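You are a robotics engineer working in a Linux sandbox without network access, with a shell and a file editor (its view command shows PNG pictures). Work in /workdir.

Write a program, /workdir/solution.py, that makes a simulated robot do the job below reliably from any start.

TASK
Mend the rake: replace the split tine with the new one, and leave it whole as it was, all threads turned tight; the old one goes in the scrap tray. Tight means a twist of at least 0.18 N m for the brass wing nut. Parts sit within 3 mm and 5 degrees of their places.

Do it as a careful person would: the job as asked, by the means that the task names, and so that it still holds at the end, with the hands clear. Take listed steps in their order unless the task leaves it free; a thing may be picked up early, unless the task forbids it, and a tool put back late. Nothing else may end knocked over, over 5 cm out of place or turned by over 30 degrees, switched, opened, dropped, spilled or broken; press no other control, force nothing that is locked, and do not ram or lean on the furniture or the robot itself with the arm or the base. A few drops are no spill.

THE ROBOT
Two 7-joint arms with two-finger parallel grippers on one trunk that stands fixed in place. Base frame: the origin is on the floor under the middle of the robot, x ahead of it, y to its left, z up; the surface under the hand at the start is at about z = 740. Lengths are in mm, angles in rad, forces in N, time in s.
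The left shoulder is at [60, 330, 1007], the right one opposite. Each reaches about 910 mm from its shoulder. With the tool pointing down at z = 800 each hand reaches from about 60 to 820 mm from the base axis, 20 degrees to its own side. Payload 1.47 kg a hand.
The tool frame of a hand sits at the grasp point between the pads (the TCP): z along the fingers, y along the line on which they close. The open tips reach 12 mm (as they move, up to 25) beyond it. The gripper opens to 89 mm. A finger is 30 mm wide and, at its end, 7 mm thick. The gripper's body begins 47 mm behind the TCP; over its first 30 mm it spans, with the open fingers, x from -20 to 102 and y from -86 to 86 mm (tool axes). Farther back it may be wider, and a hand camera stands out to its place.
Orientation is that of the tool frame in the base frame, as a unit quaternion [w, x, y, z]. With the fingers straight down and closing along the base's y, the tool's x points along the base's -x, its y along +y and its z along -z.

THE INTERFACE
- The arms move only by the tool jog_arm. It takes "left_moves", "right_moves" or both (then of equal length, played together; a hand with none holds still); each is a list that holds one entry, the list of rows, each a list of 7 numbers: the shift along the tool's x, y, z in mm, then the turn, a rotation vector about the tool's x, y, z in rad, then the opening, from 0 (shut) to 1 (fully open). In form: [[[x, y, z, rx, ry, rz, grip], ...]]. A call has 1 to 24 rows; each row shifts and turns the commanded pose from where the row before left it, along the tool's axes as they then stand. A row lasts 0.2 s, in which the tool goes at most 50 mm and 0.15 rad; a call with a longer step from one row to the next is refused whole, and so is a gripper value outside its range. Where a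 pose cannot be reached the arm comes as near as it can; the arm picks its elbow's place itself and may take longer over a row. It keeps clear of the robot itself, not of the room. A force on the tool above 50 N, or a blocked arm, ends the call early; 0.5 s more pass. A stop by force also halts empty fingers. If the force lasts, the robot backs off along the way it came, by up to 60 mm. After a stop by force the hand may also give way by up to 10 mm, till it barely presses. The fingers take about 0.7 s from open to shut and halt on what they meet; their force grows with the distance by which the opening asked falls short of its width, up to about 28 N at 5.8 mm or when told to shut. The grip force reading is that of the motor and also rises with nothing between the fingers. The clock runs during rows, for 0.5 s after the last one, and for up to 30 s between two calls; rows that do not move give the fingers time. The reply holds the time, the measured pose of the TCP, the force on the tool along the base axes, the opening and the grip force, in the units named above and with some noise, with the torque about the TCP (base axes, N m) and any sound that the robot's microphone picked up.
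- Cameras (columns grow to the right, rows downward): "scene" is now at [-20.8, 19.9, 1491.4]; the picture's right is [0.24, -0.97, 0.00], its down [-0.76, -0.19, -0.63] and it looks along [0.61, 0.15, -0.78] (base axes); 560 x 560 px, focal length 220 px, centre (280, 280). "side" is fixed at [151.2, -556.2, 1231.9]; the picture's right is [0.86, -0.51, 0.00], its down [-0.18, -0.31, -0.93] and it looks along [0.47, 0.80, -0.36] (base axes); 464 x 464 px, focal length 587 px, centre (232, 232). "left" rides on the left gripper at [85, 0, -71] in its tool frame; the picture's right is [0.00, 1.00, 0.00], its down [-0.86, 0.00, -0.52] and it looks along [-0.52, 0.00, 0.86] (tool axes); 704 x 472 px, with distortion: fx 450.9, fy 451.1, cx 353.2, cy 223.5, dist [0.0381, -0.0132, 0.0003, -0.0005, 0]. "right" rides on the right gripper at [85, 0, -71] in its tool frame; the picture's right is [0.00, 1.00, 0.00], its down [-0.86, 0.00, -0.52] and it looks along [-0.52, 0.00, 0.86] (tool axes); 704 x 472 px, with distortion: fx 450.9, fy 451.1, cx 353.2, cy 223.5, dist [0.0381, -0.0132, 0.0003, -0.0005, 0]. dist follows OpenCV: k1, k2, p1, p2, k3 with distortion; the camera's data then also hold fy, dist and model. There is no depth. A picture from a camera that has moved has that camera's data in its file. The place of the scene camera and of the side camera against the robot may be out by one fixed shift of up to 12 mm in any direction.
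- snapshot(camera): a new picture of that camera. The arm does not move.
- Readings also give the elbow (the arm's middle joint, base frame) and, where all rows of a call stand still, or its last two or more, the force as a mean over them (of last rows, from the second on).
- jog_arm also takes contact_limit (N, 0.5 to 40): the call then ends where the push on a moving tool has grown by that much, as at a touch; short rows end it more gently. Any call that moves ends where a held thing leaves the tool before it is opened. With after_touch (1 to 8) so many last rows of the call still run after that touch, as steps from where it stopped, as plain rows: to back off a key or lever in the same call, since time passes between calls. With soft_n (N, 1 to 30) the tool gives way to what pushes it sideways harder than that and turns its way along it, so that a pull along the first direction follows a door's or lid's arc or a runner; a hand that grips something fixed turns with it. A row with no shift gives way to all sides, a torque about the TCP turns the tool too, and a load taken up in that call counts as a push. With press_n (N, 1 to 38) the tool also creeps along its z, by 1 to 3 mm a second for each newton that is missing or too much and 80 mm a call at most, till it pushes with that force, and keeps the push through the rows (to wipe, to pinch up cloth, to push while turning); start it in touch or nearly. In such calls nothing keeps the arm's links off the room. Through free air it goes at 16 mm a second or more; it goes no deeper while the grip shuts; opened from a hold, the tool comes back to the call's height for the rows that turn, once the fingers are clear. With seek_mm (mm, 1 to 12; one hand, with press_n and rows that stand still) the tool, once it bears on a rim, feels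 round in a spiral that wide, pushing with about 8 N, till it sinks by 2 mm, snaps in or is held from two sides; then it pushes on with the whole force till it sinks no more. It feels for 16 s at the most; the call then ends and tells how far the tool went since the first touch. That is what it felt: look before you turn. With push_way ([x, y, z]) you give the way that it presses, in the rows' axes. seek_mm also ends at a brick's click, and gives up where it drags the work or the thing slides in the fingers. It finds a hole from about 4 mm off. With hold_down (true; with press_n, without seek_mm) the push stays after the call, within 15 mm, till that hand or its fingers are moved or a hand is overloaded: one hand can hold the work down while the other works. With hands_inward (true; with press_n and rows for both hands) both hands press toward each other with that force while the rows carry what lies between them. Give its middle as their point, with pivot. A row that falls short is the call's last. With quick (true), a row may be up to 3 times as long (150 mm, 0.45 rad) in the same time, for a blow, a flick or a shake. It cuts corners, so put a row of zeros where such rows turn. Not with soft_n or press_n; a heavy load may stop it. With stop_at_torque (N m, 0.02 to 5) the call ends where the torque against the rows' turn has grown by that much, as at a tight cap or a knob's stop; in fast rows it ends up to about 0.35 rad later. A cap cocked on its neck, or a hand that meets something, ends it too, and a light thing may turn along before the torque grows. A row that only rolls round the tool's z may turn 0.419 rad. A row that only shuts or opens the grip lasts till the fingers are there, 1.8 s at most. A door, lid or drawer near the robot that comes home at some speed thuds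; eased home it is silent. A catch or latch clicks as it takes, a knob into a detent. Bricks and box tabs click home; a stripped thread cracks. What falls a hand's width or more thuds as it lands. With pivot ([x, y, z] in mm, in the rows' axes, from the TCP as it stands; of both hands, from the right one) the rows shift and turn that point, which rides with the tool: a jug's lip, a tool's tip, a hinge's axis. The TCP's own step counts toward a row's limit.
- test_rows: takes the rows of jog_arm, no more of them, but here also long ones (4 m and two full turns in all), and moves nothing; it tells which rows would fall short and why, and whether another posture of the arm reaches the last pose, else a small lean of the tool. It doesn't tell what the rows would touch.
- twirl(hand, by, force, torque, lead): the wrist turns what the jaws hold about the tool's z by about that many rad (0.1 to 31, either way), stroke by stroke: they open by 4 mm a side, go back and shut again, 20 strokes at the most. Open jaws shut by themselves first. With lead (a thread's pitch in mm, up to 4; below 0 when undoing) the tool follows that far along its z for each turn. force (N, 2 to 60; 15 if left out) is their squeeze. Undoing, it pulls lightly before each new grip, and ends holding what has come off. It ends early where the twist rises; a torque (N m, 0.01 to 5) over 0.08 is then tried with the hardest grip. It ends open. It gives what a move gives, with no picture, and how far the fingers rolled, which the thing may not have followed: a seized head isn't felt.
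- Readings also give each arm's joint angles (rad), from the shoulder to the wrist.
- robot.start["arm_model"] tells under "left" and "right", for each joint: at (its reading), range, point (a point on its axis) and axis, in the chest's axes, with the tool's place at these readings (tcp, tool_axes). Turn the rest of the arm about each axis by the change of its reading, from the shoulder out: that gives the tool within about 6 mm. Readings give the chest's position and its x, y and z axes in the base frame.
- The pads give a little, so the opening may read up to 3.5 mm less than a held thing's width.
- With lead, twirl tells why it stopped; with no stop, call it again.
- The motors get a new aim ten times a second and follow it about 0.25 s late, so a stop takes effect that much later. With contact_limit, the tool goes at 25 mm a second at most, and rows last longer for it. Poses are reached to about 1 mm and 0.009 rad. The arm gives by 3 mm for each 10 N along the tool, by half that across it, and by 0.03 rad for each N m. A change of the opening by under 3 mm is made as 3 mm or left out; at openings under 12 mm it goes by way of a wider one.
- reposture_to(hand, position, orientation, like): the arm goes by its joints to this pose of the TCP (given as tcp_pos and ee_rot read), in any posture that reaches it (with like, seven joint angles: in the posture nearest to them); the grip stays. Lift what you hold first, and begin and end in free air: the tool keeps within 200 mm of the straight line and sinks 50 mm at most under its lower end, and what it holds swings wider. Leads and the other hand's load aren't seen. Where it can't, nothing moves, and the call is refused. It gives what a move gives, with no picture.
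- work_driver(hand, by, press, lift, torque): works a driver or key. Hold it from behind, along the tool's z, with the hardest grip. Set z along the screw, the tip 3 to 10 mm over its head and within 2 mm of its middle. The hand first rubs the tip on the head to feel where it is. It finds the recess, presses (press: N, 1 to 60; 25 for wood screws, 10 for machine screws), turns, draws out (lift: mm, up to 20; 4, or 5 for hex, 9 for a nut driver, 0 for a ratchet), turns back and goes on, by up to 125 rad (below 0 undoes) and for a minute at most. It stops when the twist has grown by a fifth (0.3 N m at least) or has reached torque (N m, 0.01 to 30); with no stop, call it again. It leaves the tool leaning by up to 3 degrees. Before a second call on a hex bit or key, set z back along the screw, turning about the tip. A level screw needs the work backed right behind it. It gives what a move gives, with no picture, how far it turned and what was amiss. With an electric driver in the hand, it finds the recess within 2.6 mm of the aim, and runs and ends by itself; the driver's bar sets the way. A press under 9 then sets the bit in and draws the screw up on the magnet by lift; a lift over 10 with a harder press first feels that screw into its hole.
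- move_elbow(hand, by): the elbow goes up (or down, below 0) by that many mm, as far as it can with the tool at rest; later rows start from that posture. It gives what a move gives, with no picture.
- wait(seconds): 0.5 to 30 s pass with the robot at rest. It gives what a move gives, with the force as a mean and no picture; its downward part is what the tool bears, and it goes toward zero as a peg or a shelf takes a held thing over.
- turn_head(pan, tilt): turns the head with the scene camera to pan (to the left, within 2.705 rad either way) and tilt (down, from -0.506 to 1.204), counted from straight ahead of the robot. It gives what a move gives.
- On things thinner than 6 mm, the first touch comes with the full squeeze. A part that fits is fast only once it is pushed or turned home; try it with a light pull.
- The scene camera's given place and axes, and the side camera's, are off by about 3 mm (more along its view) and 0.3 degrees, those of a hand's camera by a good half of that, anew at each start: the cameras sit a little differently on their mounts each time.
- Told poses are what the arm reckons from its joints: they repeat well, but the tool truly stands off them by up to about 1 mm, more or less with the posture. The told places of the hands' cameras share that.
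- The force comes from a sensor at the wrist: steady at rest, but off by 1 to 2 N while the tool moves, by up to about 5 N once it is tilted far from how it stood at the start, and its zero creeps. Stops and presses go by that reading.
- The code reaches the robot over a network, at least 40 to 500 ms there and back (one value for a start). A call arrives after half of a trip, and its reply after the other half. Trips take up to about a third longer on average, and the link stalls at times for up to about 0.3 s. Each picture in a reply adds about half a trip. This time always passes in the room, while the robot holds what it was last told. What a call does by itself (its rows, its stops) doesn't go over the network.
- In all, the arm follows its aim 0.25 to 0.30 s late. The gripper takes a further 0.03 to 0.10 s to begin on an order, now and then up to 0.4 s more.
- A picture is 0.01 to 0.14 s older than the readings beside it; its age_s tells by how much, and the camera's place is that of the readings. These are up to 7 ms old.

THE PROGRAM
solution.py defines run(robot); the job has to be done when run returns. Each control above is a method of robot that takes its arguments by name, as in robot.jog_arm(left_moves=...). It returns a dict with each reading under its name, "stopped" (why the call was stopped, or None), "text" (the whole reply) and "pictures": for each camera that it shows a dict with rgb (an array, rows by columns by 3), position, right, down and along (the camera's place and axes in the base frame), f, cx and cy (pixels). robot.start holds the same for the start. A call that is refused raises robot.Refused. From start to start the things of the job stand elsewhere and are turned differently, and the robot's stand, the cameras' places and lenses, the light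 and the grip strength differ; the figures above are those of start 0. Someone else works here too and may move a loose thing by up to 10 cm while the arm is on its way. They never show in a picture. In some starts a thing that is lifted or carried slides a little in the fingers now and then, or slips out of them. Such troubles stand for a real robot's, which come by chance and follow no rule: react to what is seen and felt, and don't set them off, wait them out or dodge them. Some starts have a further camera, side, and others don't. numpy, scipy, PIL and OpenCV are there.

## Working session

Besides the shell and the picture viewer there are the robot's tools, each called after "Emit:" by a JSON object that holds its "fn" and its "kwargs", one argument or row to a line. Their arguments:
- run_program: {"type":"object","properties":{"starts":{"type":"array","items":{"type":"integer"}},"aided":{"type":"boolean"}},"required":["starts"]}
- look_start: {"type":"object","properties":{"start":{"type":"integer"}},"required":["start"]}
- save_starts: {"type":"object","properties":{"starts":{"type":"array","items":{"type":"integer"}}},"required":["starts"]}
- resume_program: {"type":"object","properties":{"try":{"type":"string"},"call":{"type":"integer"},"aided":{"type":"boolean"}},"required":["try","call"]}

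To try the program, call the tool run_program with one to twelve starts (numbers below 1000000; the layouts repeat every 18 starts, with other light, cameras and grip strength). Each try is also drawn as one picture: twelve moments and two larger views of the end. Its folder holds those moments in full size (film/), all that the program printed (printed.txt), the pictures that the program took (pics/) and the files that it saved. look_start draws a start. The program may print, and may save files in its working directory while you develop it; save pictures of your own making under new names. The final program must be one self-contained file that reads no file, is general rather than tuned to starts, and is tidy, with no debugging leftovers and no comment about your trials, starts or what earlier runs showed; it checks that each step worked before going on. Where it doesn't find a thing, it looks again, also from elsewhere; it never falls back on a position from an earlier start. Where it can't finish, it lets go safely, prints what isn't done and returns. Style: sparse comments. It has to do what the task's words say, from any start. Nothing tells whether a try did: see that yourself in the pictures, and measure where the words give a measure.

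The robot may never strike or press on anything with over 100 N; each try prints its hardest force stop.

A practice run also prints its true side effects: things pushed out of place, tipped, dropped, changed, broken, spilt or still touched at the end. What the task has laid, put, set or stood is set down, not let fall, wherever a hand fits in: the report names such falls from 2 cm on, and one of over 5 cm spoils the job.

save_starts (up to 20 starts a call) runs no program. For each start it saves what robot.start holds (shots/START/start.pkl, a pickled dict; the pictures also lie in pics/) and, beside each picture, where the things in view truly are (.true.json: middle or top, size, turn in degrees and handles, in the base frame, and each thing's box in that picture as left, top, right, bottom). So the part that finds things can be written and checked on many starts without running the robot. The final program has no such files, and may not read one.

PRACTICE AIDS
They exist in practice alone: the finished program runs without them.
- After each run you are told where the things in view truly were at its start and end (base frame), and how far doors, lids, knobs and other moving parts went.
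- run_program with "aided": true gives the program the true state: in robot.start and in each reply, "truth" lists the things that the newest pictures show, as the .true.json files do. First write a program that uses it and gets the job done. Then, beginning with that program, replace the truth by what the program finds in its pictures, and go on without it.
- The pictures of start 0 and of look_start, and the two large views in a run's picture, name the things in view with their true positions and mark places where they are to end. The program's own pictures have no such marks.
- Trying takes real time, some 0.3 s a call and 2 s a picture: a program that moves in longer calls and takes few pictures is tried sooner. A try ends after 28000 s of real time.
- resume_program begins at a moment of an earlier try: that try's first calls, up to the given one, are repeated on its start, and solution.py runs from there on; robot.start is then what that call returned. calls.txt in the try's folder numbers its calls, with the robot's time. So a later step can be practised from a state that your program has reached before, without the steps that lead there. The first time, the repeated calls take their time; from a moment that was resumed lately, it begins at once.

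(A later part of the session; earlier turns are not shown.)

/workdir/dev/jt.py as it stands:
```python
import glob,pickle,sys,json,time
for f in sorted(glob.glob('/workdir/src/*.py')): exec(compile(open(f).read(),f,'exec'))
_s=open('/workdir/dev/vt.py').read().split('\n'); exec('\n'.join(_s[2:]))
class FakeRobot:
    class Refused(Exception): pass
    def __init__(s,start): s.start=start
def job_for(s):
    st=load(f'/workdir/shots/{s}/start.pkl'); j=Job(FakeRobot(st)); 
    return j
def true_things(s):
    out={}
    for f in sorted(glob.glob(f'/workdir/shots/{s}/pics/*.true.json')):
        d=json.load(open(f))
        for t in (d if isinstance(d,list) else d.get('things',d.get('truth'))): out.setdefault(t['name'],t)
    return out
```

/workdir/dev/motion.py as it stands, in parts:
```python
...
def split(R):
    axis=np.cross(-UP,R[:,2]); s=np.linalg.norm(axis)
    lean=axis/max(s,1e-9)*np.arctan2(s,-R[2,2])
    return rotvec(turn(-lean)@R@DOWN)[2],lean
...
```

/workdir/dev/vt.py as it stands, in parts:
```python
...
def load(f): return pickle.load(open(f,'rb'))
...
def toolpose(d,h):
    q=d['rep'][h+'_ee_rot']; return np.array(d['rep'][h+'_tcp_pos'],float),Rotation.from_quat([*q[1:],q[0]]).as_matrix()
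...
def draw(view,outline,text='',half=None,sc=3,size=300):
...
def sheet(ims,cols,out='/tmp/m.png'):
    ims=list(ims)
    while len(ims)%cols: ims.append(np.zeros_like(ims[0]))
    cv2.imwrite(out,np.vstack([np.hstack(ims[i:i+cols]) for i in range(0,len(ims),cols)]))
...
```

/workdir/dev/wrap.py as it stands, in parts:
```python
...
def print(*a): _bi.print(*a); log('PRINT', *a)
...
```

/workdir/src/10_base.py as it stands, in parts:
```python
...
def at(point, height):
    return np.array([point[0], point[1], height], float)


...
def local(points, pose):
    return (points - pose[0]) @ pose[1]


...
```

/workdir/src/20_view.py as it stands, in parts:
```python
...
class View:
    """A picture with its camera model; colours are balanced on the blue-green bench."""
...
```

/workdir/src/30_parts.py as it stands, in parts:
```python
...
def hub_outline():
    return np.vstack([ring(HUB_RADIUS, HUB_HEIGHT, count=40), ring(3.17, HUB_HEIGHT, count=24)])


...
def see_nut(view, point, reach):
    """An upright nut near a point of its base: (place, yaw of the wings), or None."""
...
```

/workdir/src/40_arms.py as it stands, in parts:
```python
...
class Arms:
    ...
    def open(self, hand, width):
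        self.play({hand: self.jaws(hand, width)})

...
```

```bash
cd /workdir; cat dev/vt.py dev/mont.py dev/crop.py; sed -n '/^127 /,/^150 /p' runs/012_start327/log.txt | dev/fl 200; ls runs/012_start327/pics | head -5; ls runs/012_start327/film
```

```text
import glob,pickle,sys,json,time
for f in sorted(glob.glob('/workdir/src/[123]*.py')): exec(compile(open(f).read(),f,'exec'))
np.set_printoptions(precision=2,suppress=True,linewidth=200)
def load(f): return pickle.load(open(f,'rb'))
def one(pat,i=0): return load(sorted(glob.glob(pat))[i])
def toolpose(d,h):
    q=d['rep'][h+'_ee_rot']; return np.array(d['rep'][h+'_tcp_pos'],float),Rotation.from_quat([*q[1:],q[0]]).as_matrix()
def truth(d,name): return [t for t in d['rep'].get('truth',[]) if t['name']==name]
def draw(view,outline,text='',half=None,sc=3,size=300):
    px=view.project(outline); c=px.reshape(-1,2); c=c[view.inside(c)]
    if len(c)==0: c=np.array([[352,236.]])
    m=(c.min(0)+c.max(0))/2
    if half is None: half=max((c.max(0)-c.min(0)).max()/2+8,20)
    sc=size/(2*half); M=np.array([[sc,0,size/2-m[0]*sc],[0,sc,size/2-m[1]*sc]])
    im=cv2.warpAffine(view.image[:,:,::-1],M,(size,size),flags=cv2.INTER_CUBIC).clip(0,255).astype(np.uint8)
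    for a in px.mean(1):
        q=(a@M[:,:2].T+M[:,2]); cv2.circle(im,tuple((q*16).astype(int)),16,(255,0,255),-1,cv2.LINE_AA,4)
    for i,t in enumerate(text.split('\n')): cv2.putText(im,t,(2,12+13*i),0,0.4,(255,255,255),2); cv2.putText(im,t,(2,12+13*i),0,0.4,(0,0,0),1)
    return im
def sheet(ims,cols,out='/tmp/m.png'):
    ims=list(ims)
    while len(ims)%cols: ims.append(np.zeros_like(ims[0]))
    cv2.imwrite(out,np.vstack([np.hstack(ims[i:i+cols]) for i in range(0,len(ims),cols)]))
def classes(v):
    im=np.full(v.image.shape,(80,0,80),np.uint8)
    for m,c in ((v.bench,(120,120,0)),(v.grey,(200,200,200)),(v.dark,(0,0,0)),(v.yellow,(90,150,200)),(v.brass,(0,255,255)),(v.red,(0,0,255))): im[m]=c
    return im
def calib(s,h,run='006'):
    ds=[one(f'runs/{run}_start{s}/*_{n}_{h}.pkl') for n in ('nut270','nut90','nutlow')]
    g=at(toolpose(ds[0],h)[0],874); A=[];B=[]
    for d in ds:
        v=View(d['pic']); x=see_nut(v,g,8)[0]+12.5*UP
        ray=unit(x-v.eye); Pm=np.eye(3)-np.outer(ray,ray)
        A.append(np.c_[Pm[:,:2],-Pm@v.axes.T]); B.append(Pm@(v.eye-886.5*UP))
    sol=np.linalg.lstsq(np.vstack(A),np.concatenate(B),rcond=None)[0]
    return at(sol,874),sol[2:]
import sys,cv2,numpy as np,pickle
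def load(f):
    if f.endswith('.pkl'): return pickle.load(open(f,'rb'))['pic']['rgb'][:,:,::-1].copy()
    return cv2.imread(f)
out,cols,sc=sys.argv[1],int(sys.argv[2]),float(sys.argv[3])
ims=[]
for f in sys.argv[4:]:
    im=load(f); im=cv2.resize(im,None,fx=sc,fy=sc,interpolation=cv2.INTER_AREA if sc<1 else cv2.INTER_CUBIC)
    cv2.putText(im,'/'.join(f.split('/')[-3:]).replace('/pics','')[-36:],(3,14),0,0.45,(255,255,0),1); ims.append(im)
H=max(i.shape[0] for i in ims); W=max(i.shape[1] for i in ims)
ims=[np.pad(i,((0,H-i.shape[0]),(0,W-i.shape[1]),(0,0))) for i in ims]
while len(ims)%cols: ims.append(np.zeros_like(ims[0]))
cv2.imwrite(out,np.vstack([np.hstack(ims[i:i+cols]) for i in range(0,len(ims),cols)]))
import sys,pickle,cv2,numpy as np,glob
out,cols,x0,y0,x1,y1,sc=sys.argv[1],*map(int,sys.argv[2:8])
ims=[]
for f in sys.argv[8:]:
    im=pickle.load(open(f,'rb'))['pic']['rgb'][y0:y1,x0:x1,::-1]
    im=cv2.resize(im,None,fx=sc,fy=sc,interpolation=cv2.INTER_CUBIC)
    cv2.putText(im,f[5:].replace('start','')[:28],(3,12),0,0.4,(255,255,0),1); ims.append(im)
while len(ims)%cols: ims.append(np.zeros_like(ims[0]))
cv2.imwrite(out,np.vstack([np.hstack(ims[i:i+cols]) for i in range(0,len(ims),cols)]))
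127 snap right refit_keeper.keeper_on_rake.look_down
 see_keeper -> ([569.39 -16.88 874.] 1.576)
STEP screw_nuts after call 127 t 325.8 studs {left: [568.93 92.55 886.] right: [569.42 -131.45 886.]} err {left: [0. 1.1 -0.71] right: [2.33 0.58 -3.18]}
128 search.look_down.travel t=329.6 l p=[418.7 230.3 979.1] y=269.9 F=[0.0 0.3 -0.2] T=0.0 w=46.4
129 snap left seat_nut.fetch_nut.search.look_down
 see_nut -> ([419.59 193.96 740.] 1.152)
130 seat_nut.fetch_nut.travel t=335.3 l p=[430.2 216.9 806.8] y=66.1 F=[0.1 -0.1 0.0] T=0.0 w=34.4
131 snap left seat_nut.fetch_nut
 see_nut -> ([420.46 193.66 740.] 1.187)
132 fetch_nut.reach_for.go t=337.6 l p=[420.4 193.1 792.5] y=66.0 F=[-0.4 0.2 -0.7] T=0.0 w=34.4
133 fetch_nut.reach_for.feel t=339.9 l p=[420.7 194.0 766.4] y=66.0 F=[0.0 0.4 -0.2] T=0.0 w=34.4
134 seat_nut.fetch_nut.grip t=341.7 l p=[421.1 194.3 766.5] y=66.0 F=[0.1 0.2 -0.4] T=0.0 w=16.8
 fetch_nut -> <[0.79 0.22 26.5] z=[0.002 0.004 -1.0]>
135 seat_nut.travel.travel t=345.5 l p=[421.1 194.4 766.5] y=66.0 F=[-0.1 0.1 0.1] T=0.0 w=16.8
135 seat_nut.travel.travel t=345.5 r p=[379.9 -339.9 1016.0] y=90.2 F=[0.3 0.4 -0.1] T=-0.01 w=36.0
136 seat_nut.travel t=348.8 l p=[420.1 193.4 936.3] y=203.0 F=[0.1 0.1 -0.1] T=0.0 w=0.0
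 >> heard: thud | stopped in row 12 (left hand): the held thing left the tool
PRINT Trying again: a part slipped out of the left hand.
137 clear_hands.open t=350.2 l p=[420.0 193.5 936.1] y=202.8 F=[-0.1 0.4 -0.1] T=0.0 w=15.9
138 clear_hands.go t=351.8 l p=[420.0 193.5 936.1] y=202.8 F=[0.2 0.3 -0.2] T=0.0 w=15.9
139 clear_hands.go t=353.4 r p=[379.9 -339.9 1016.1] y=90.2 F=[0.0 0.6 0.0] T=0.0 w=36.0
140 still_on_stud.look_down.travel t=357.4 l p=[569.2 67.6 935.8] y=270.4 F=[-0.5 0.3 0.2] T=0.0 w=46.0
141 snap left still_on_stud.look_down
 see_nut -> None
142 search.look_down.travel t=361.2 l p=[420.2 229.2 980.7] y=270.0 F=[0.0 0.2 -0.5] T=0.0 w=46.0
143 snap left seat_nut.fetch_nut.search.look_down
 see_nut -> None
144 search.look_down.travel t=366.1 l p=[418.9 159.3 979.6] y=90.4 F=[-0.2 0.2 0.1] T=0.0 w=46.0
145 snap left seat_nut.fetch_nut.search.look_down
146 search.look_down.travel t=370.9 l p=[459.3 125.0 979.7] y=269.7 F=[-0.2 0.4 -0.4] T=0.0 w=46.0
147 snap left seat_nut.fetch_nut.search.look_down
 see_nut -> ([464.55 81.48 740.] 0.977)
148 seat_nut.fetch_nut.travel t=376.8 l p=[475.1 97.5 809.2] y=56.2 F=[-0.3 0.2 0.2] T=-0.01 w=34.0
149 snap left seat_nut.fetch_nut
 see_nut -> None
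PRINT Trying again: the nut is no longer where it was.
150 clear_hands.go t=380.2 l p=[475.7 96.9 936.5] y=56.2 F=[0.0 0.5 0.0] T=-0.01 w=34.0
000_left.json
000_left.png
000_right.json
000_right.png
000_scene.json
00_0s.png
01_25s.png
02_52s.png
03_71s.png
04_98s.png
05_123s.png
06_158s.png
07_200s.png
08_256s.png
09_299s.png
10_377s.png
11_454s.png
```

```bash
cd /workdir; python3 dev/mont.py /tmp/m.png 2 1 runs/012_start327/143_*.pkl runs/012_start327/147_*.pkl runs/012_start327/149_*.pkl runs/012_start327/131_*.pkl
```

```text
(no output)
```

View /tmp/m.png

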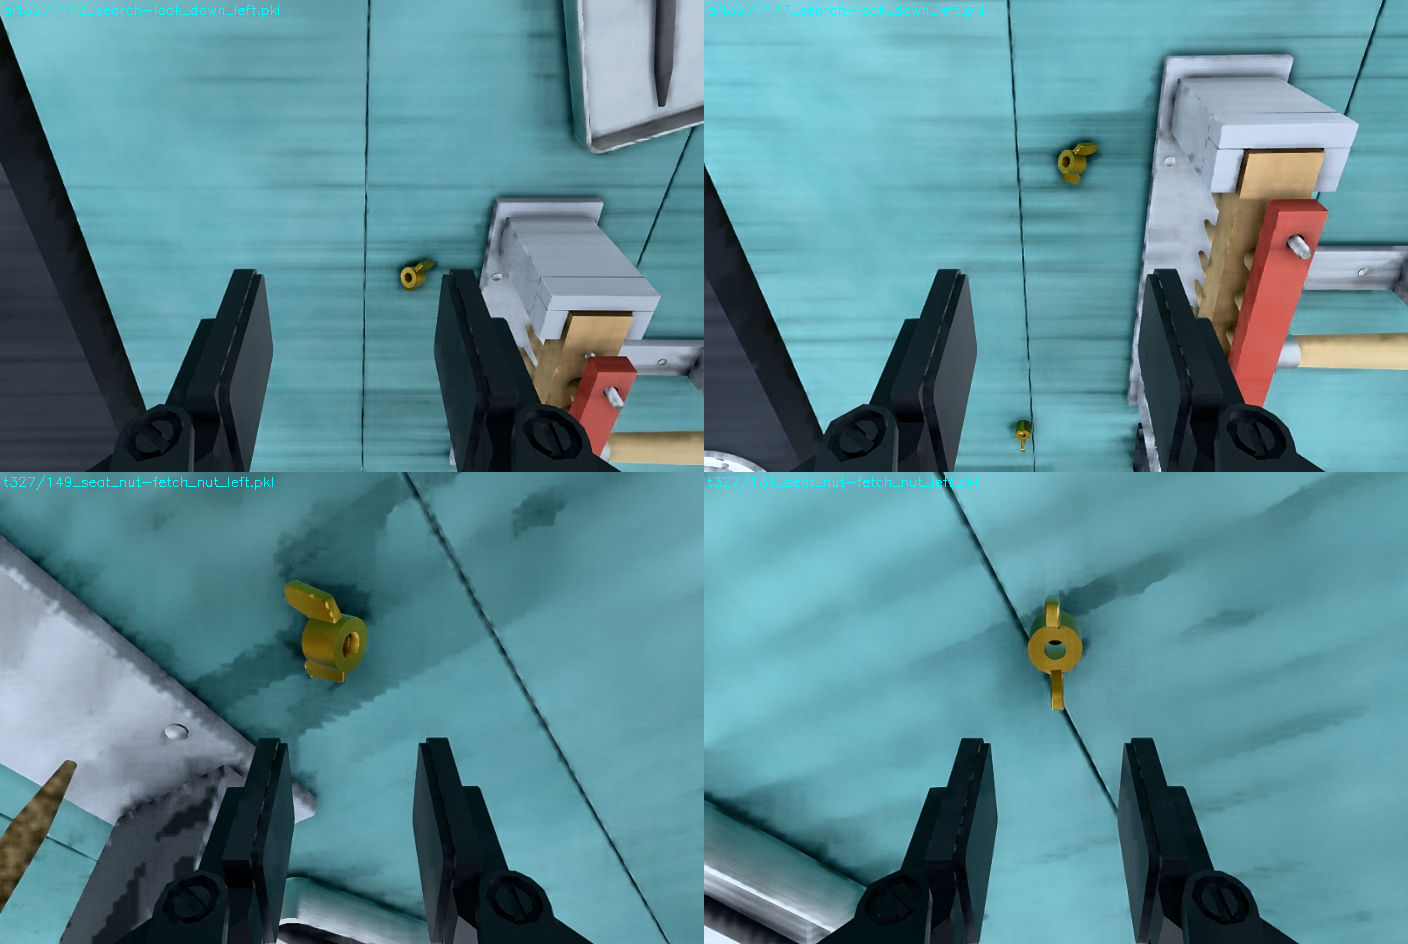

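```bash
cd /workdir; grep -n "left the tool" runs/*/log.txt; n=$(grep -n "left the tool" runs/012_start312/log.txt | head -1 | cut -d: -f1); sed -n "$((n-8)),$((n+8))p" runs/012_start312/log.txt | dev/fl 170; echo; grep -E "triangulate|STEP|PRINT|see_nut" runs/012_start347/log.txt | dev/fl 170 | head -80
```

```text
runs/006_start0/log.txt:254:    >> stopped in row 4 (left hand): the held thing left the tool; the commanded pose is now the measured one
runs/012_start312/log.txt:113:    >> stopped in row 9 (left hand): the held thing left the tool; the commanded pose is now the measured one
runs/012_start327/log.txt:227:    >> heard: thud | stopped in row 12 (left hand): the held thing left the tool; the commanded pose is now the measured one
59 remove_keeper.take_keeper.travel t=149.3 l p=[620.8 83.3 933.2] y=270.0 F=[0.0 0.0 0.2] T=0.0 w=35.9
60 snap left remove_keeper.take_keeper
 see_keeper -> ([620.39 28.65 874.] 1.571)
61 take_keeper.reach_for.go t=150.9 l p=[620.0 84.3 912.7] y=270.0 F=[0.1 -0.3 0.2] T=0.0 w=35.9
62 take_keeper.reach_for.feel t=152.8 l p=[620.7 83.3 888.3] y=270.0 F=[0.0 -0.3 0.2] T=0.0 w=35.9
63 remove_keeper.take_keeper.grip t=154.2 l p=[620.8 83.3 888.6] y=270.0 F=[0.1 -0.4 0.3] T=0.0 w=21.8
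 take_keeper -> <[-54.67 -0. 14.52] z=[0.0 0.0 -1.0]>
64 remove_keeper.rise.go t=156.3 l p=[620.5 83.0 917.9] y=270.0 F=[0.0 -0.1 -0.1] T=0.0 w=0.0
 >> stopped in row 9 (left hand): the held thing left the tool
PRINT Trying again: a part slipped out of the left hand.
65 clear_hands.open t=157.6 l p=[620.6 83.0 918.2] y=270.0 F=[-0.1 -0.3 -0.1] T=0.01 w=16.0
66 clear_hands.go t=158.9 l p=[620.0 83.2 935.3] y=270.0 F=[0.0 -0.1 0.2] T=0.01 w=16.0
67 clear_hands.go t=161.4 r p=[470.5 -185.2 935.9] y=270.3 F=[-0.2 0.2 0.2] T=0.0 w=45.6
68 keeper_on_rake.look_down.travel t=163.8 l p=[621.1 96.9 936.7] y=270.0 F=[0.2 0.0 0.2] T=0.0 w=35.9
69 snap left remove_keeper.keeper_on_rake.look_down
 see_keeper -> ([620.83 27.26 874.] 1.570)
70 remove_keeper.take_keeper.travel t=166.2 l p=[620.9 82.5 932.7] y=270.0 F=[0.0 -0.4 -0.1] T=0.01 w=35.9

STEP find_rake after call 0 t 0.0 studs {} err {left: [0. 0. 0.] right: [0. 0. 0.]}
 see_nut -> ([669.06 142.11 874.] 1.571)
 see_nut -> ([671.33 -81.28 874.] 1.536)
STEP calibrate after call 4 t 6.6 studs {left: [669.06 142.11 886.] right: [671.33 -81.28 886.]} err {left: [0. 0. 0.] right: [0. 0. 0.]}
 see_nut -> ([669.43 142.89 876.] 1.571)
 see_nut -> ([671.36 -80.01 876.] 1.571)
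 see_nut -> ([669.18 143.68 876.] 1.571)
 see_nut -> ([671.39 -80.04 876.] 1.571)
 see_nut -> ([670.52 138.95 876.] 1.571)
 see_nut -> ([669.51 -85.66 876.] 1.571)
 triangulate -> ([669.91 141.3 886.5] [0.59 0.84 0.63])
 triangulate -> ([670.44 -82.85 886.5] [-0.96 1.38 3.17])
STEP choose_spots after call 13 t 16.7 studs {left: [669.91 141.3 886.] right: [670.44 -82.85 886.]} err {left: [0.59 0.84 0.63] right: [-0.96 1.38 3.17]}
STEP remove_nuts after call 13 t 16.7 studs {left: [669.91 141.3 886.] right: [670.44 -82.85 886.]} err {left: [0.59 0.84 0.63] right: [-0.96 1.38 3.17]}
 see_nut -> ([669.96 142.78 876.] 1.536)
 see_nut -> ([670.21 -81.42 876.] 1.571)
 see_nut -> ([669.76 139.8 876.] 1.571)
 see_nut -> ([670.44 -84.08 876.] 1.571)
 triangulate -> ([669.85 141.28 886.37] [0. 0. 0.])
 triangulate -> ([670.31 -82.74 886.58] [0. 0. 0.])
STEP remove_keeper after call 57 t 142.7 studs {left: [669.85 141.28 886.] right: [670.31 -82.74 886.]} err {left: [0.59 0.84 0.63] right: [-0.96 1.38 3.17]}
STEP find_split_tine after call 71 t 165.3 studs {left: [669.85 141.28 886.] right: [670.31 -82.74 886.]} err {left: [0.59 0.84 0.63] right: [-0.96 1.38 3.17]}
STEP scrap_split_tine after call 73 t 170.1 studs {left: [669.85 141.28 886.] right: [670.31 -82.74 886.]} err {left: [0.59 0.84 0.63] right: [-0.96 1.38 3.17]}
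STEP fit_new_tine after call 90 t 209.5 studs {left: [669.85 141.28 886.] right: [670.31 -82.74 886.]} err {left: [0.59 0.84 0.63] right: [-0.96 1.38 3.17]}
STEP refit_keeper after call 107 t 243.2 studs {left: [669.85 141.28 886.] right: [670.31 -82.74 886.]} err {left: [0.59 0.84 0.63] right: [-0.96 1.38 3.17]}
STEP screw_nuts after call 136 t 290.7 studs {left: [670.09 141.12 886.] right: [669.81 -82.88 886.]} err {left: [0.59 0.84 0.63] right: [-0.96 1.38 3.17]}
 see_nut -> ([519.64 243.55 740.] 1.187)
 see_nut -> ([520.19 243.78 740.] 1.222)
 see_nut -> ([522.68 -187.94 740.] 1.536)
 see_nut -> ([521.71 -187.09 740.] 1.571)
 see_nut -> ([670.4 143.39 876.] 1.571)
 see_nut -> ([670.72 -80.55 876.] 1.606)
 see_nut -> ([669.96 137.97 876.] 1.571)
 see_nut -> None
PRINT Trying again: the right nut is not to be seen on its stud.
 see_nut -> ([670.25 140.75 880.] 1.606)
 see_nut -> ([670.53 -83.6 880.] 1.571)
 see_nut -> ([670.04 142.07 876.] 1.606)
 see_nut -> ([670.85 -80.28 876.] 1.606)
 see_nut -> ([670.03 139.61 876.] 1.571)
 see_nut -> ([670.41 -86.45 876.] 1.606)
 triangulate -> ([670.05 140.85 890.21] [0. 0. 0.])
 triangulate -> ([670.62 -83.38 892.76] [0. 0. 0.])
PRINT Trying again: the left nut does not draw tight.
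 see_nut -> ([670.5 144.34 880.] 0.454)
 see_nut -> ([671.16 -86.84 880.] 1.571)
 see_nut -> ([670.42 138.03 876.] 0.419)
 see_nut -> ([670.79 -84.87 876.] 1.571)
 see_nut -> ([670.4 143.15 876.] 0.419)
 see_nut -> ([670.58 -82.69 876.] 1.536)
 triangulate -> ([670.42 140.58 884.77] [0. 0. 0.])
 triangulate -> ([670.68 -83.78 886.93] [0. 0. 0.])
PRINT The left nut is tight at 0.56 N m.
PRINT The right nut is tight at 0.96 N m.
 see_nut -> ([670.33 137.93 876.] 0.628)
 see_nut -> ([670.32 -85.14 876.] 1.012)
 see_nut -> ([670.26 143.64 876.] 0.628)
 see_nut -> ([669.94 -82.26 876.] 0.977)
 triangulate -> ([670.28 140.79 884.38] [0. 0. 0.])
 triangulate -> ([670.12 -83.7 886.42] [0. 0. 0.])
PRINT The rake is mended.
```

```bash
cd /workdir; cat > /tmp/a.py <<'E'
exec(open('/workdir/dev/jt.py').read())
ims=[]
for f in sorted(glob.glob('runs/012_start347/*sight_nuts*.pkl')):
    d=load(f); h=f.split('_')[-1][:-4]
    v=View(d['pic'],d['err']); tp=toolpose(d,h)
    s=see_nut(v,at(d['studs'][h],876),10)
    print(f.split('/')[-1][:3],h,tp[0],np.array(d['rep'][h+'_joint angles']),d['rep'][h+'_elbow'],None if s is None else s[0], local(np.array(d['pic']['position']),tp))
    p=s[0] if s else at(d['studs'][h],876)
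    ims.append(draw(v,hub_outline()+p,f.split('/')[-1][:3]+h,half=60,size=220))
sheet(ims,6)
E
python3 /tmp/a.py
```

```text
006 left [669.8  91.5 936.1] [ 0.41  0.69 -0.07  1.15  0.05  1.3   1.93] [269.9, 241.9, 1198.9] [669.43 142.89 876.  ] [ 85.3    0.63 -70.38]
007 right [ 672.1 -131.   935.9] [ 0.48  0.66 -0.26  1.22  0.16  1.28 -1.35] [260.1, -240.0, 1208.1] [671.36 -80.01 876.  ] [ 84.3    0.45 -71.86]
009 left [669.1 142.2 936.4] [ 0.36  0.62 -0.09  1.27  0.05  1.26  1.85] [261.0, 259.9, 1214.9] [669.18 143.68 876.  ] [ 85.3    0.68 -70.04]
010 right [671.  -81.1 936.8] [ 0.52  0.73 -0.23  1.1   0.16  1.33 -1.27] [268.9, -223.8, 1190.9] [671.39 -80.04 876.  ] [ 84.6    0.51 -71.1 ]
012 left [669.2 142.3 936. ] [ 0.01  0.65  0.43  1.27 -0.27  1.27 -1.12] [275.0, 304.9, 1211.0] [670.52 138.95 876.  ] [ 84.62  -0.7  -70.18]
013 right [671.1 -81.8 935.4] [ 0.8   0.84 -0.75  1.08  0.54  1.4   1.7 ] [255.1, -180.1, 1173.9] [669.51 -85.66 876.  ] [ 85.61  -0.24 -71.53]
015 left [669.6 141.1 936.2] [ 0.38  0.62 -0.12  1.27  0.07  1.25  1.83] [260.0, 257.0, 1214.9] [669.96 142.78 876.  ] [ 85.5    0.72 -70.32]
016 right [670.4 -82.3 936.5] [ 0.51  0.73 -0.21  1.1   0.15  1.33 -1.26] [269.0, -226.2, 1191.0] [670.21 -81.42 876.  ] [ 84.5    0.22 -71.2 ]
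018 left [671.  142.1 936.1] [ 0.03  0.65  0.4   1.26 -0.25  1.28 -1.14] [276.1, 302.1, 1210.0] [669.76 139.8  876.  ] [ 84.7    0.04 -70.14]
019 right [671.  -82.8 935.7] [ 0.79  0.83 -0.74  1.09  0.54  1.4   1.7 ] [256.1, -182.0, 1175.0] [670.44 -84.08 876.  ] [ 85.2   -0.12 -71.34]
164 left [669.7 141.6 936. ] [ 0.23  0.62  0.11  1.28 -0.07  1.25 -1.24] [265.0, 277.1, 1215.8] [670.4  143.39 876.  ] [ 85.1   -0.56 -70.14]
165 right [670.4 -82.9 936.5] [ 0.76  0.8  -0.66  1.1   0.47  1.38  1.74] [256.1, -188.9, 1180.9] [670.72 -80.55 876.  ] [ 85.5    0.2  -71.72]
167 left [670.5 140.6 935.9] [ 0.59  0.67 -0.44  1.24  0.27  1.29  1.73] [254.1, 226.9, 1206.9] [669.96 137.97 876.  ] [ 85.3    0.76 -70.08]
168 right [668.9 -83.  935.6] [ 0.48  0.71 -0.16  1.12  0.1   1.31 -1.24] [268.0, -229.8, 1195.1] None [ 84.7   -0.02 -71.72]
178 left [670.1 142.1 935.6] [ 2.77 -0.99 -1.89  1.21 -0.92  1.52 -0.84] [315.0, 375.2, 1153.9] [670.04 142.07 876.  ] [ 84.8   -0.68 -70.54]
179 right [670.1 -83.1 935.5] [ 0.78  0.81 -0.69  1.1   0.48  1.38  1.73] [254.9, -185.0, 1179.0] [670.85 -80.28 876.  ] [ 85.61  -0.56 -71.49]
181 left [670.4 141.  936.7] [ 2.9  -0.79 -2.26  1.24 -0.59  1.36  2.17] [294.9, 344.9, 1189.2] [670.03 139.61 876.  ] [ 85.3    0.76 -70.24]
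182 right [669.8 -83.1 936.6] [ 0.48  0.71 -0.15  1.12  0.1   1.32 -1.24] [269.0, -231.1, 1195.1] [670.41 -86.45 876.  ] [ 84.5    0.16 -71.68]
240 left [669.6 141.4 936.2] [ 2.74 -1.27 -1.48  1.19 -1.33  1.76 -0.74] [337.0, 391.0, 1098.1] [670.42 138.03 876.  ] [ 84.8   -0.64 -70.24]
241 right [669.9 -83.7 935.9] [ 0.81  0.83 -0.76  1.1   0.54  1.4   1.71] [253.9, -180.0, 1176.0] [670.79 -84.87 876.  ] [ 85.6    0.04 -71.48]
243 left [670.4 140.4 935.9] [ 2.75 -1.15 -1.66  1.18 -1.15  1.66  2.37] [328.0, 383.9, 1124.1] [670.4  143.15 876.  ] [ 85.4    0.72 -70.24]
244 right [670.8 -83.1 936.2] [ 0.52  0.72 -0.22  1.11  0.15  1.32 -1.26] [267.9, -225.2, 1191.9] [670.58 -82.69 876.  ] [ 84.7    0.36 -71.16]
267 left [670.7 139.7 936.1] [ 2.76 -1.27 -1.48  1.17 -1.33  1.77 -0.75] [337.9, 386.2, 1097.0] [670.33 137.93 876.  ] [ 84.7  -0.4 -70.4]
268 right [670.6 -83.6 936. ] [ 0.8   0.83 -0.75  1.09  0.54  1.4   1.71] [255.0, -181.0, 1175.9] [670.32 -85.14 876.  ] [ 85.6   -0.74 -71.4 ]
270 left [669.7 140.7 935.8] [ 2.74 -1.14 -1.67  1.2  -1.14  1.64  2.37] [327.1, 387.1, 1125.0] [670.26 143.64 876.  ] [ 85.3    0.64 -70.28]
271 right [670.5 -83.2 936.1] [ 0.53  0.72 -0.25  1.12  0.17  1.32 -1.27] [266.1, -224.0, 1192.9] [669.94 -82.26 876.  ] [ 84.4   0.7 -71.4]
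```

View /tmp/m.png

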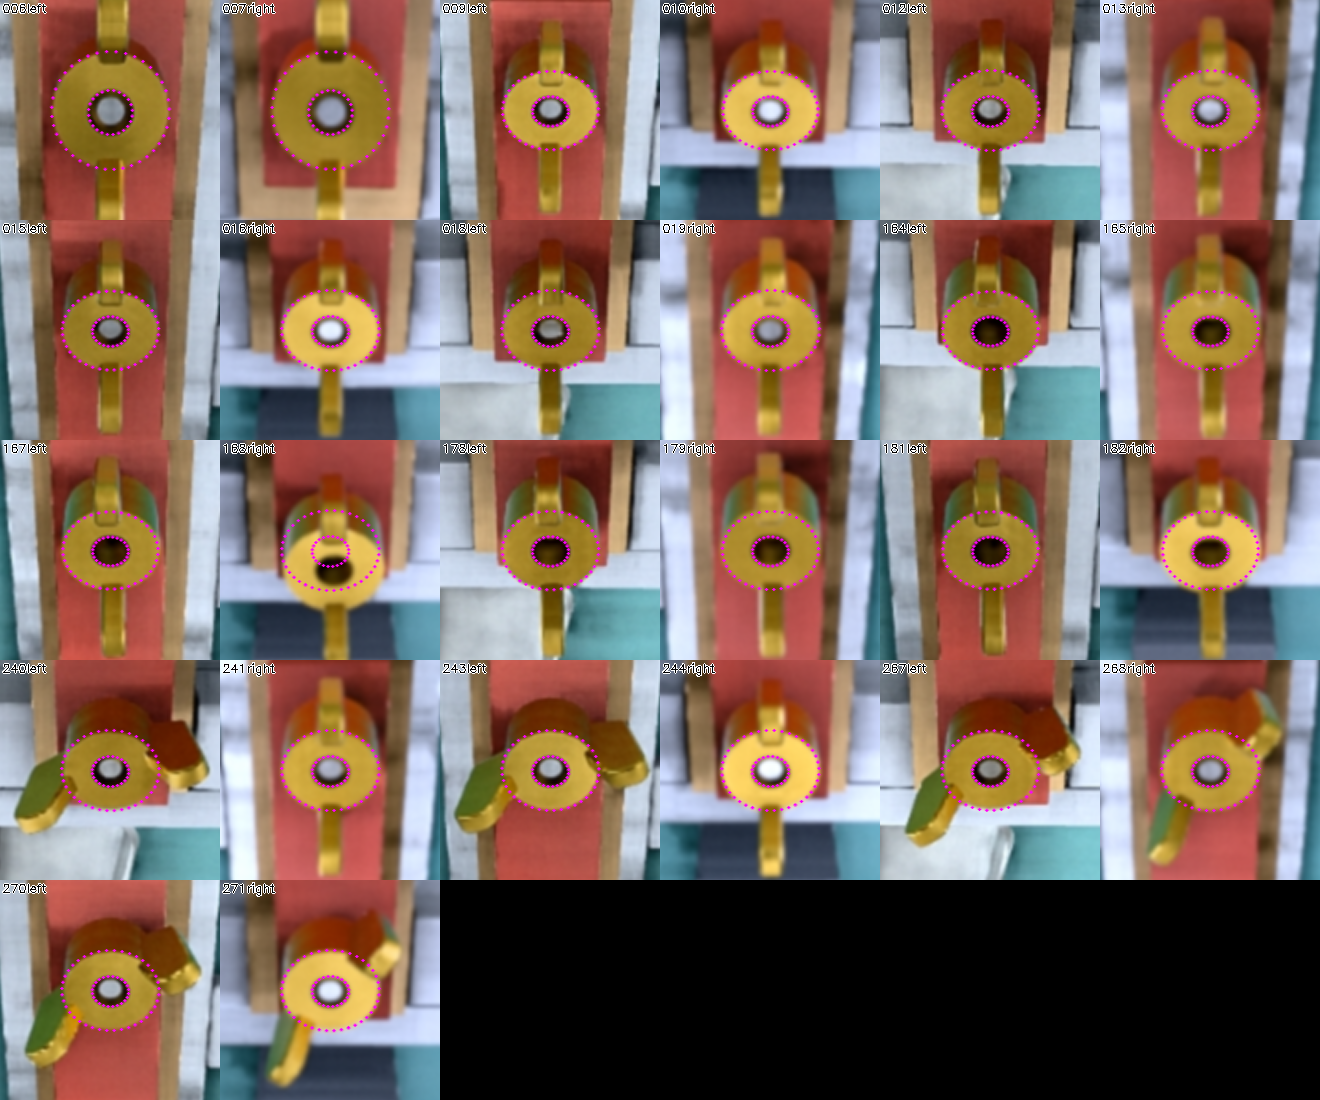

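```bash
cd /workdir; cat > /tmp/a.py <<'E'
exec(open('/workdir/dev/jt.py').read())
for s in range(18):
    T=true_things(s)
    if s==0:
        for k,t in T.items(): print(k,{a:b for a,b in t.items() if a not in('name','box')})
    print(s,[(k,[int(x) for x in (t.get('middle') or t.get('top'))]) for k,t in T.items() if not any(w in k for w in('tine','nut','keeper','stand','holder'))])
E
python3 /tmp/a.py | cut -c1-330; python3 dev/mont.py /tmp/m.png 3 0.85 shots/{1,4,8,11,14,17}/pics/000_scene.png; sed -n '/^168 /,/^178 /p' runs/012_start347/log.txt | dev/fl 150; sed -n '240,258p' runs/006_start0/log.txt | cut -c1-170
```

```text
tine {'centre': [570.0, 164.0, 812.0], 'size': [16.0, 16.0, 100.0], 'yaw': -90.0, 'tilt': 0, 'foot_top_z': [762.0, 862.0]}
keeper strip {'centre': [570.0, 80.0, 868.0], 'size': [256.0, 22.0, 12.0], 'yaw': -90.0, 'tilt': 0, 'foot_top_z': [862.0, 874.0]}
brass wing nut {'centre': [570.0, 192.0, 884.0], 'size': [35.0, 17.0, 21.0], 'yaw': -90.0, 'tilt': 0, 'foot_top_z': [874.0, 895.0]}
split tine {'centre': [570.0, 52.0, 812.0], 'size': [16.0, 16.0, 100.0], 'yaw': -90.0, 'tilt': 0, 'foot_top_z': [762.0, 862.0]}
rake scrap {'top': [664.0, 287.0, 744.0], 'size': [134.0, 104.0], 'yaw': -64.0}
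olive rake {'centre': [684.0, 80.0, 853.0], 'size': [290.0, 264.0, 63.0], 'yaw': -90.0, 'tilt': 0, 'foot_top_z': [822.0, 885.0]}
scrap tray {'centre': [664.0, 287.0, 752.0], 'size': [140.0, 110.0, 25.0], 'yaw': -64.0, 'tilt': 0, 'foot_top_z': [740.0, 765.0]}
168 snap right measure_nuts.sight_nuts
 see_nut -> None
PRINT Trying again: the right nut is not to be seen on its stud.
169 clear_hands.go t=348.9 l p=[670.5 140.6 936.0] y=269.8 F=[-0.2 0.1 0.1] T=0.0 w=45.6
170 clear_hands.go t=350.2 r p=[668.9 -82.9 935.7] y=269.9 F=[-0.3 -0.2 0.5] T=-0.01 w=45.6
171 look_down.travel.travel t=355.5 l p=[670.5 140.7 936.0] y=269.8 F=[-0.3 0.2 -0.1] T=0.0 w=45.6
171 look_down.travel.travel t=355.5 r p=[380.8 -340.0 1017.0] y=89.8 F=[-0.3 -0.2 0.2] T=0.0 w=45.6
172 still_on_stud.look_down.travel t=357.6 l p=[669.8 115.6 936.2] y=269.8 F=[-0.2 0.4 -0.2] T=0.0 w=45.6
173 snap left still_on_stud.look_down
 see_nut -> ([670.25 140.75 880.] 1.606)
174 look_down.travel.travel t=361.5 l p=[379.9 341.0 1014.8] y=269.8 F=[-0.4 -0.1 -0.2] T=0.01 w=45.6
174 look_down.travel.travel t=361.5 r p=[379.9 -340.3 1016.8] y=89.8 F=[-0.2 -0.1 0.2] T=-0.01 w=45.6
175 still_on_stud.look_down.travel t=365.4 r p=[669.4 -56.4 936.6] y=89.8 F=[-0.3 -0.1 0.2] T=0.0 w=45.6
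176 snap right still_on_stud.look_down
 see_nut -> ([670.53 -83.6 880.] 1.571)
177 measure_nuts.sight_nuts.travel t=370.8 l p=[670.1 142.1 935.6] y=90.1 F=[0.0 -0.3 -0.1] T=0.01 w=45.6
177 measure_nuts.sight_nuts.travel t=370.8 r p=[670.1 -83.1 935.5] y=90.2 F=[-0.1 -0.3 0.3] T=0.0 w=45.6
178 snap left measure_nuts.sight_nuts
123 screw7 t=287.9 l p=[568.7 192.1 908.9] e=[-0.46 -0.06  1.2 ] yaw=91.0 l=[-0.33  0.81] F=[0.1, 0.2, 3.4] T=[0.0, 0.03, 0.02] w=0.0 gf=19.7 j7=-1.335
123 screw7 t=287.9 r p=[569.4 -31.9 908. ] e=[-0.7  -0.21  0.6 ] yaw=89.8 l=[-0.08  0.08] F=[0.5, -2.6, 0.1] T=[-0.01, 0.02, -0.03] w=15.6 gf=27.9 j7=1.977
       T brass wing nut [487.0, 137.0, 750.0] -144.0 0 [740.0, 761.0]
       T brass wing nut [569.0, -31.0, 887.0] 69.0 0 [876.0, 897.0]
124 screw8 t=294.8 l p=[569.  191.9 908.9] e=[-0.15 -0.25  1.7 ] yaw=91.0 l=[-0.25  0.57] F=[-1.2, 0.7, 5.6] T=[-0.01, -0.04, 0.02] w=0.0 gf=21.7 j7=-1.347
124 screw8 t=294.8 r p=[569.4 -31.8 907.5] e=[-0.7  -0.11  0.6 ] yaw=90.2 l=[ 0.08 -0.24] F=[0.6, 0.2, 0.0] T=[-0.01, 0.03, -0.04] w=15.6 gf=27.7 j7=1.979
       T brass wing nut [487.0, 137.0, 750.0] -144.0 0 [740.0, 761.0]
       T brass wing nut [569.0, -32.0, 886.0] -111.0 0 [876.0, 897.0]
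125 screw9 t=302.4 l p=[569.2 192.3 908.9] e=[0.05 0.15 2.2 ] yaw=90.6 l=[-0.57  0.4 ] F=[-0.6, 0.8, 5.7] T=[-0.01, 0.0, 0.02] w=0.0 gf=21.9 j7=-1.358
125 screw9 t=302.4 r p=[569.5 -32.2 907.2] e=[-0.6  -0.51  0.8 ] yaw=89.8 l=[ 0. -0.] F=[0.6, -2.6, 0.8] T=[-0.01, 0.01, -0.01] w=15.6 gf=28.4 j7=1.99
       T brass wing nut [487.0, 137.0, 750.0] -144.0 0 [740.0, 761.0]
       T brass wing nut [569.0, -32.0, 886.0] 69.0 0 [875.0, 896.0]
126 back t=307.5 l p=[569.1 191.8 908.9] e=[-0.05 -0.35  2.2 ] yaw=271.1 l=[-0.49  0.48] F=[-1.6, 0.8, 4.8] T=[-0.02, -0.02, 0.02] w=0.0 gf=22.4 j7=1.707
127 slow t=309.5 l p=[569.4 191.9 909. ] e=[0. 0. 0.] yaw=249.5 l=[-0.3   0.63] F=[-0.2, 0.6, 2.4] T=[-0.06, -0.04, 0.02] w=0.0 gf=22.4 j7=1.347
    >> stopped in row 4 (left hand): the held thing left the tool; the commanded pose is now the measured one
       T brass wing nut [487.0, 137.0, 750.0] -144.0 0 [740.0, 761.0]
       T brass wing nut [569.0, -31.0, 886.0] 69.0 0 [875.0, 896.0]
128 tight t=311.1 l p=[569.4 191.9 909. ] e=[0. 0. 0.] yaw=248.0 l=[-0.29  0.63] F=[-0.2, 0.4, 1.0] T=[-0.05, -0.05, 0.02] w=0.0 gf=22.3 j7=1.323
       T brass wing nut [487.0, 137.0, 750.0] -144.0 0 [740.0, 761.0]Traceback (most recent call last):
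  File "/tmp/a.py", line 6, in <module>
    print(s,[(k,[int(x) for x in (t.get('middle') or t.get('top'))]) for k,t in T.items() if not any(w in k for w in('tine','nut','keeper','stand','holder'))])
                                  ^^^^^^^^^^^^^^^^^^^^^^^^^^^^^^^
TypeError: 'NoneType' object is not iterable
```

View /tmp/m.png

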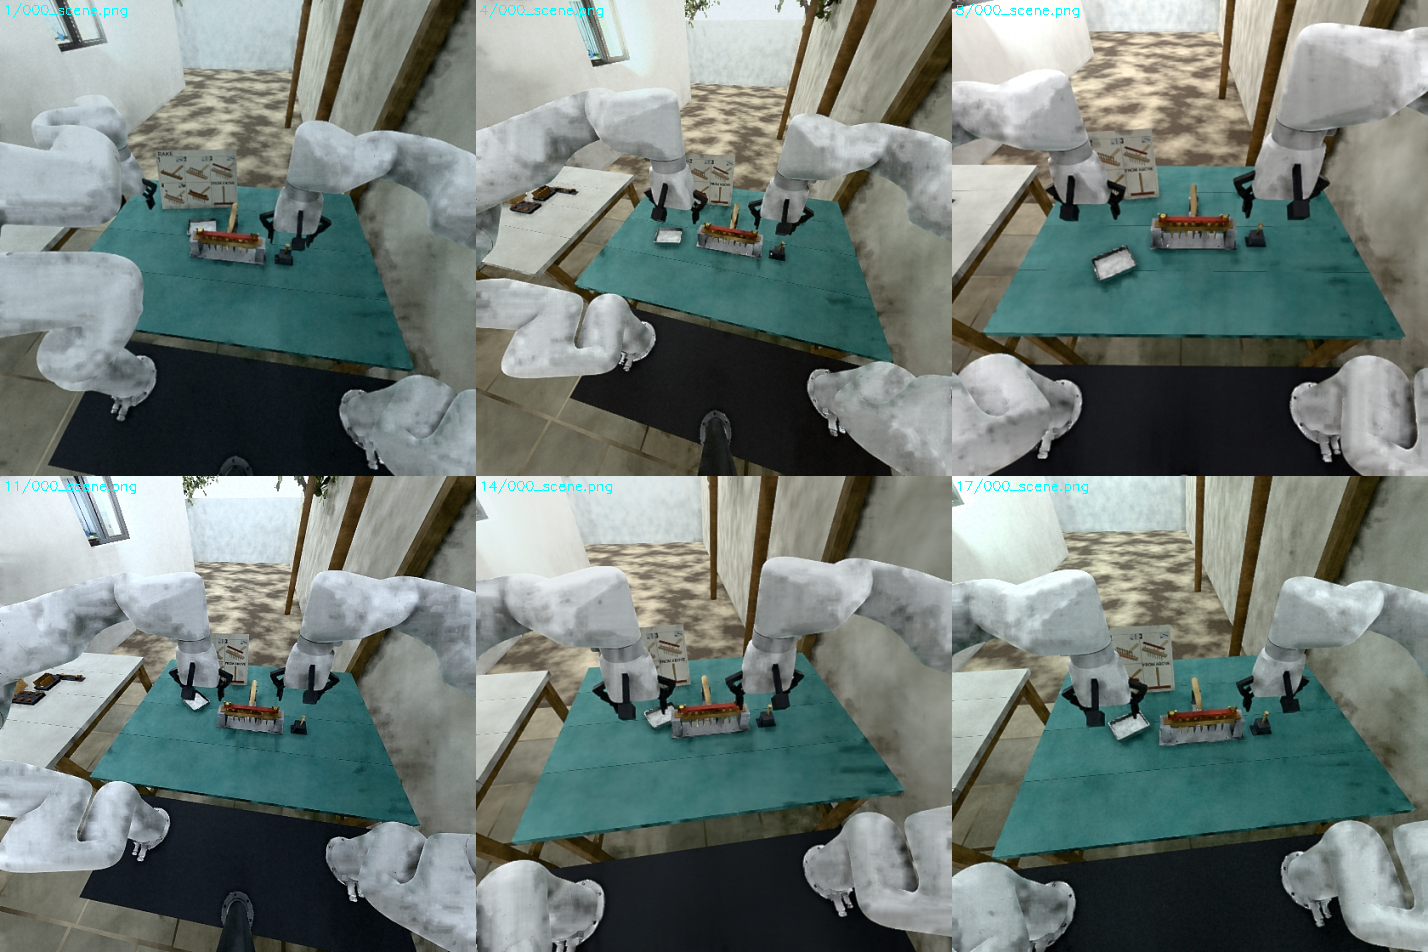

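```bash
cd /workdir; cat > /tmp/a.py <<'E'
exec(open('/workdir/dev/jt.py').read())
for s in range(18):
    T=true_things(s)
    print(s,[(k,[int(x) for x in (t.get('centre') or t.get('top'))],t.get('yaw')) for k,t in T.items() if not any(w in k for w in('tine','nut','olive','rake scrap'))])
print(set(k for s in range(18) for k in true_things(s)))
E
python3 /tmp/a.py | cut -c1-250; python3 dev/mont.py /tmp/m.png 2 1.5 shots/{0,3,5,9}/pics/000_side.png 2>&1 | tail -1; ls shots/*/pics/000_side.png | head -20
```

```text
0 [('keeper strip', [570, 80, 868], -90.0), ('scrap tray', [664, 287, 752], -64.0)]
1 [('keeper strip', [570, 130, 868], -90.0), ('scrap tray', [713, 287, 752], -78.0)]
2 [('keeper strip', [670, -70, 868], -90.0)]
3 [('keeper strip', [570, -20, 868], -90.0)]
4 [('keeper strip', [570, 80, 868], -90.0)]
5 [('keeper strip', [670, 30, 868], -90.0)]
6 [('keeper strip', [620, 30, 868], -90.0)]
7 [('keeper strip', [670, -20, 868], -90.0)]
8 [('keeper strip', [620, -20, 868], -90.0), ('scrap tray', [502, 273, 752], -60.0)]
9 [('keeper strip', [570, -20, 868], -90.0), ('scrap tray', [560, 291, 752], -60.0)]
10 [('keeper strip', [620, -20, 868], -90.0), ('scrap tray', [645, 274, 752], -98.0)]
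11 [('keeper strip', [570, 30, 868], -90.0)]
12 [('keeper strip', [570, -120, 868], -90.0), ('scrap tray', [601, 206, 752], -66.0)]
13 [('keeper strip', [620, -20, 868], -90.0)]
14 [('keeper strip', [620, -70, 868], -90.0)]
15 [('keeper strip', [570, 30, 868], -90.0), ('scrap tray', [477, 339, 752], -118.0)]
16 [('keeper strip', [670, 30, 868], -90.0), ('scrap tray', [596, 318, 752], -117.0)]
17 [('keeper strip', [570, -120, 868], -90.0)]
{'split tine', 'tine', 'rake scrap', 'keeper strip', 'brass wing nut', 'olive rake', 'scrap tray'}
shots/0/pics/000_side.png
shots/1/pics/000_side.png
shots/10/pics/000_side.png
shots/100/pics/000_side.png
shots/101/pics/000_side.png
shots/102/pics/000_side.png
shots/103/pics/000_side.png
shots/104/pics/000_side.png
shots/105/pics/000_side.png
shots/106/pics/000_side.png
shots/107/pics/000_side.png
shots/108/pics/000_side.png
shots/109/pics/000_side.png
shots/11/pics/000_side.png
shots/110/pics/000_side.png
shots/111/pics/000_side.png
shots/112/pics/000_side.png
shots/113/pics/000_side.png
shots/114/pics/000_side.png
shots/115/pics/000_side.png
```

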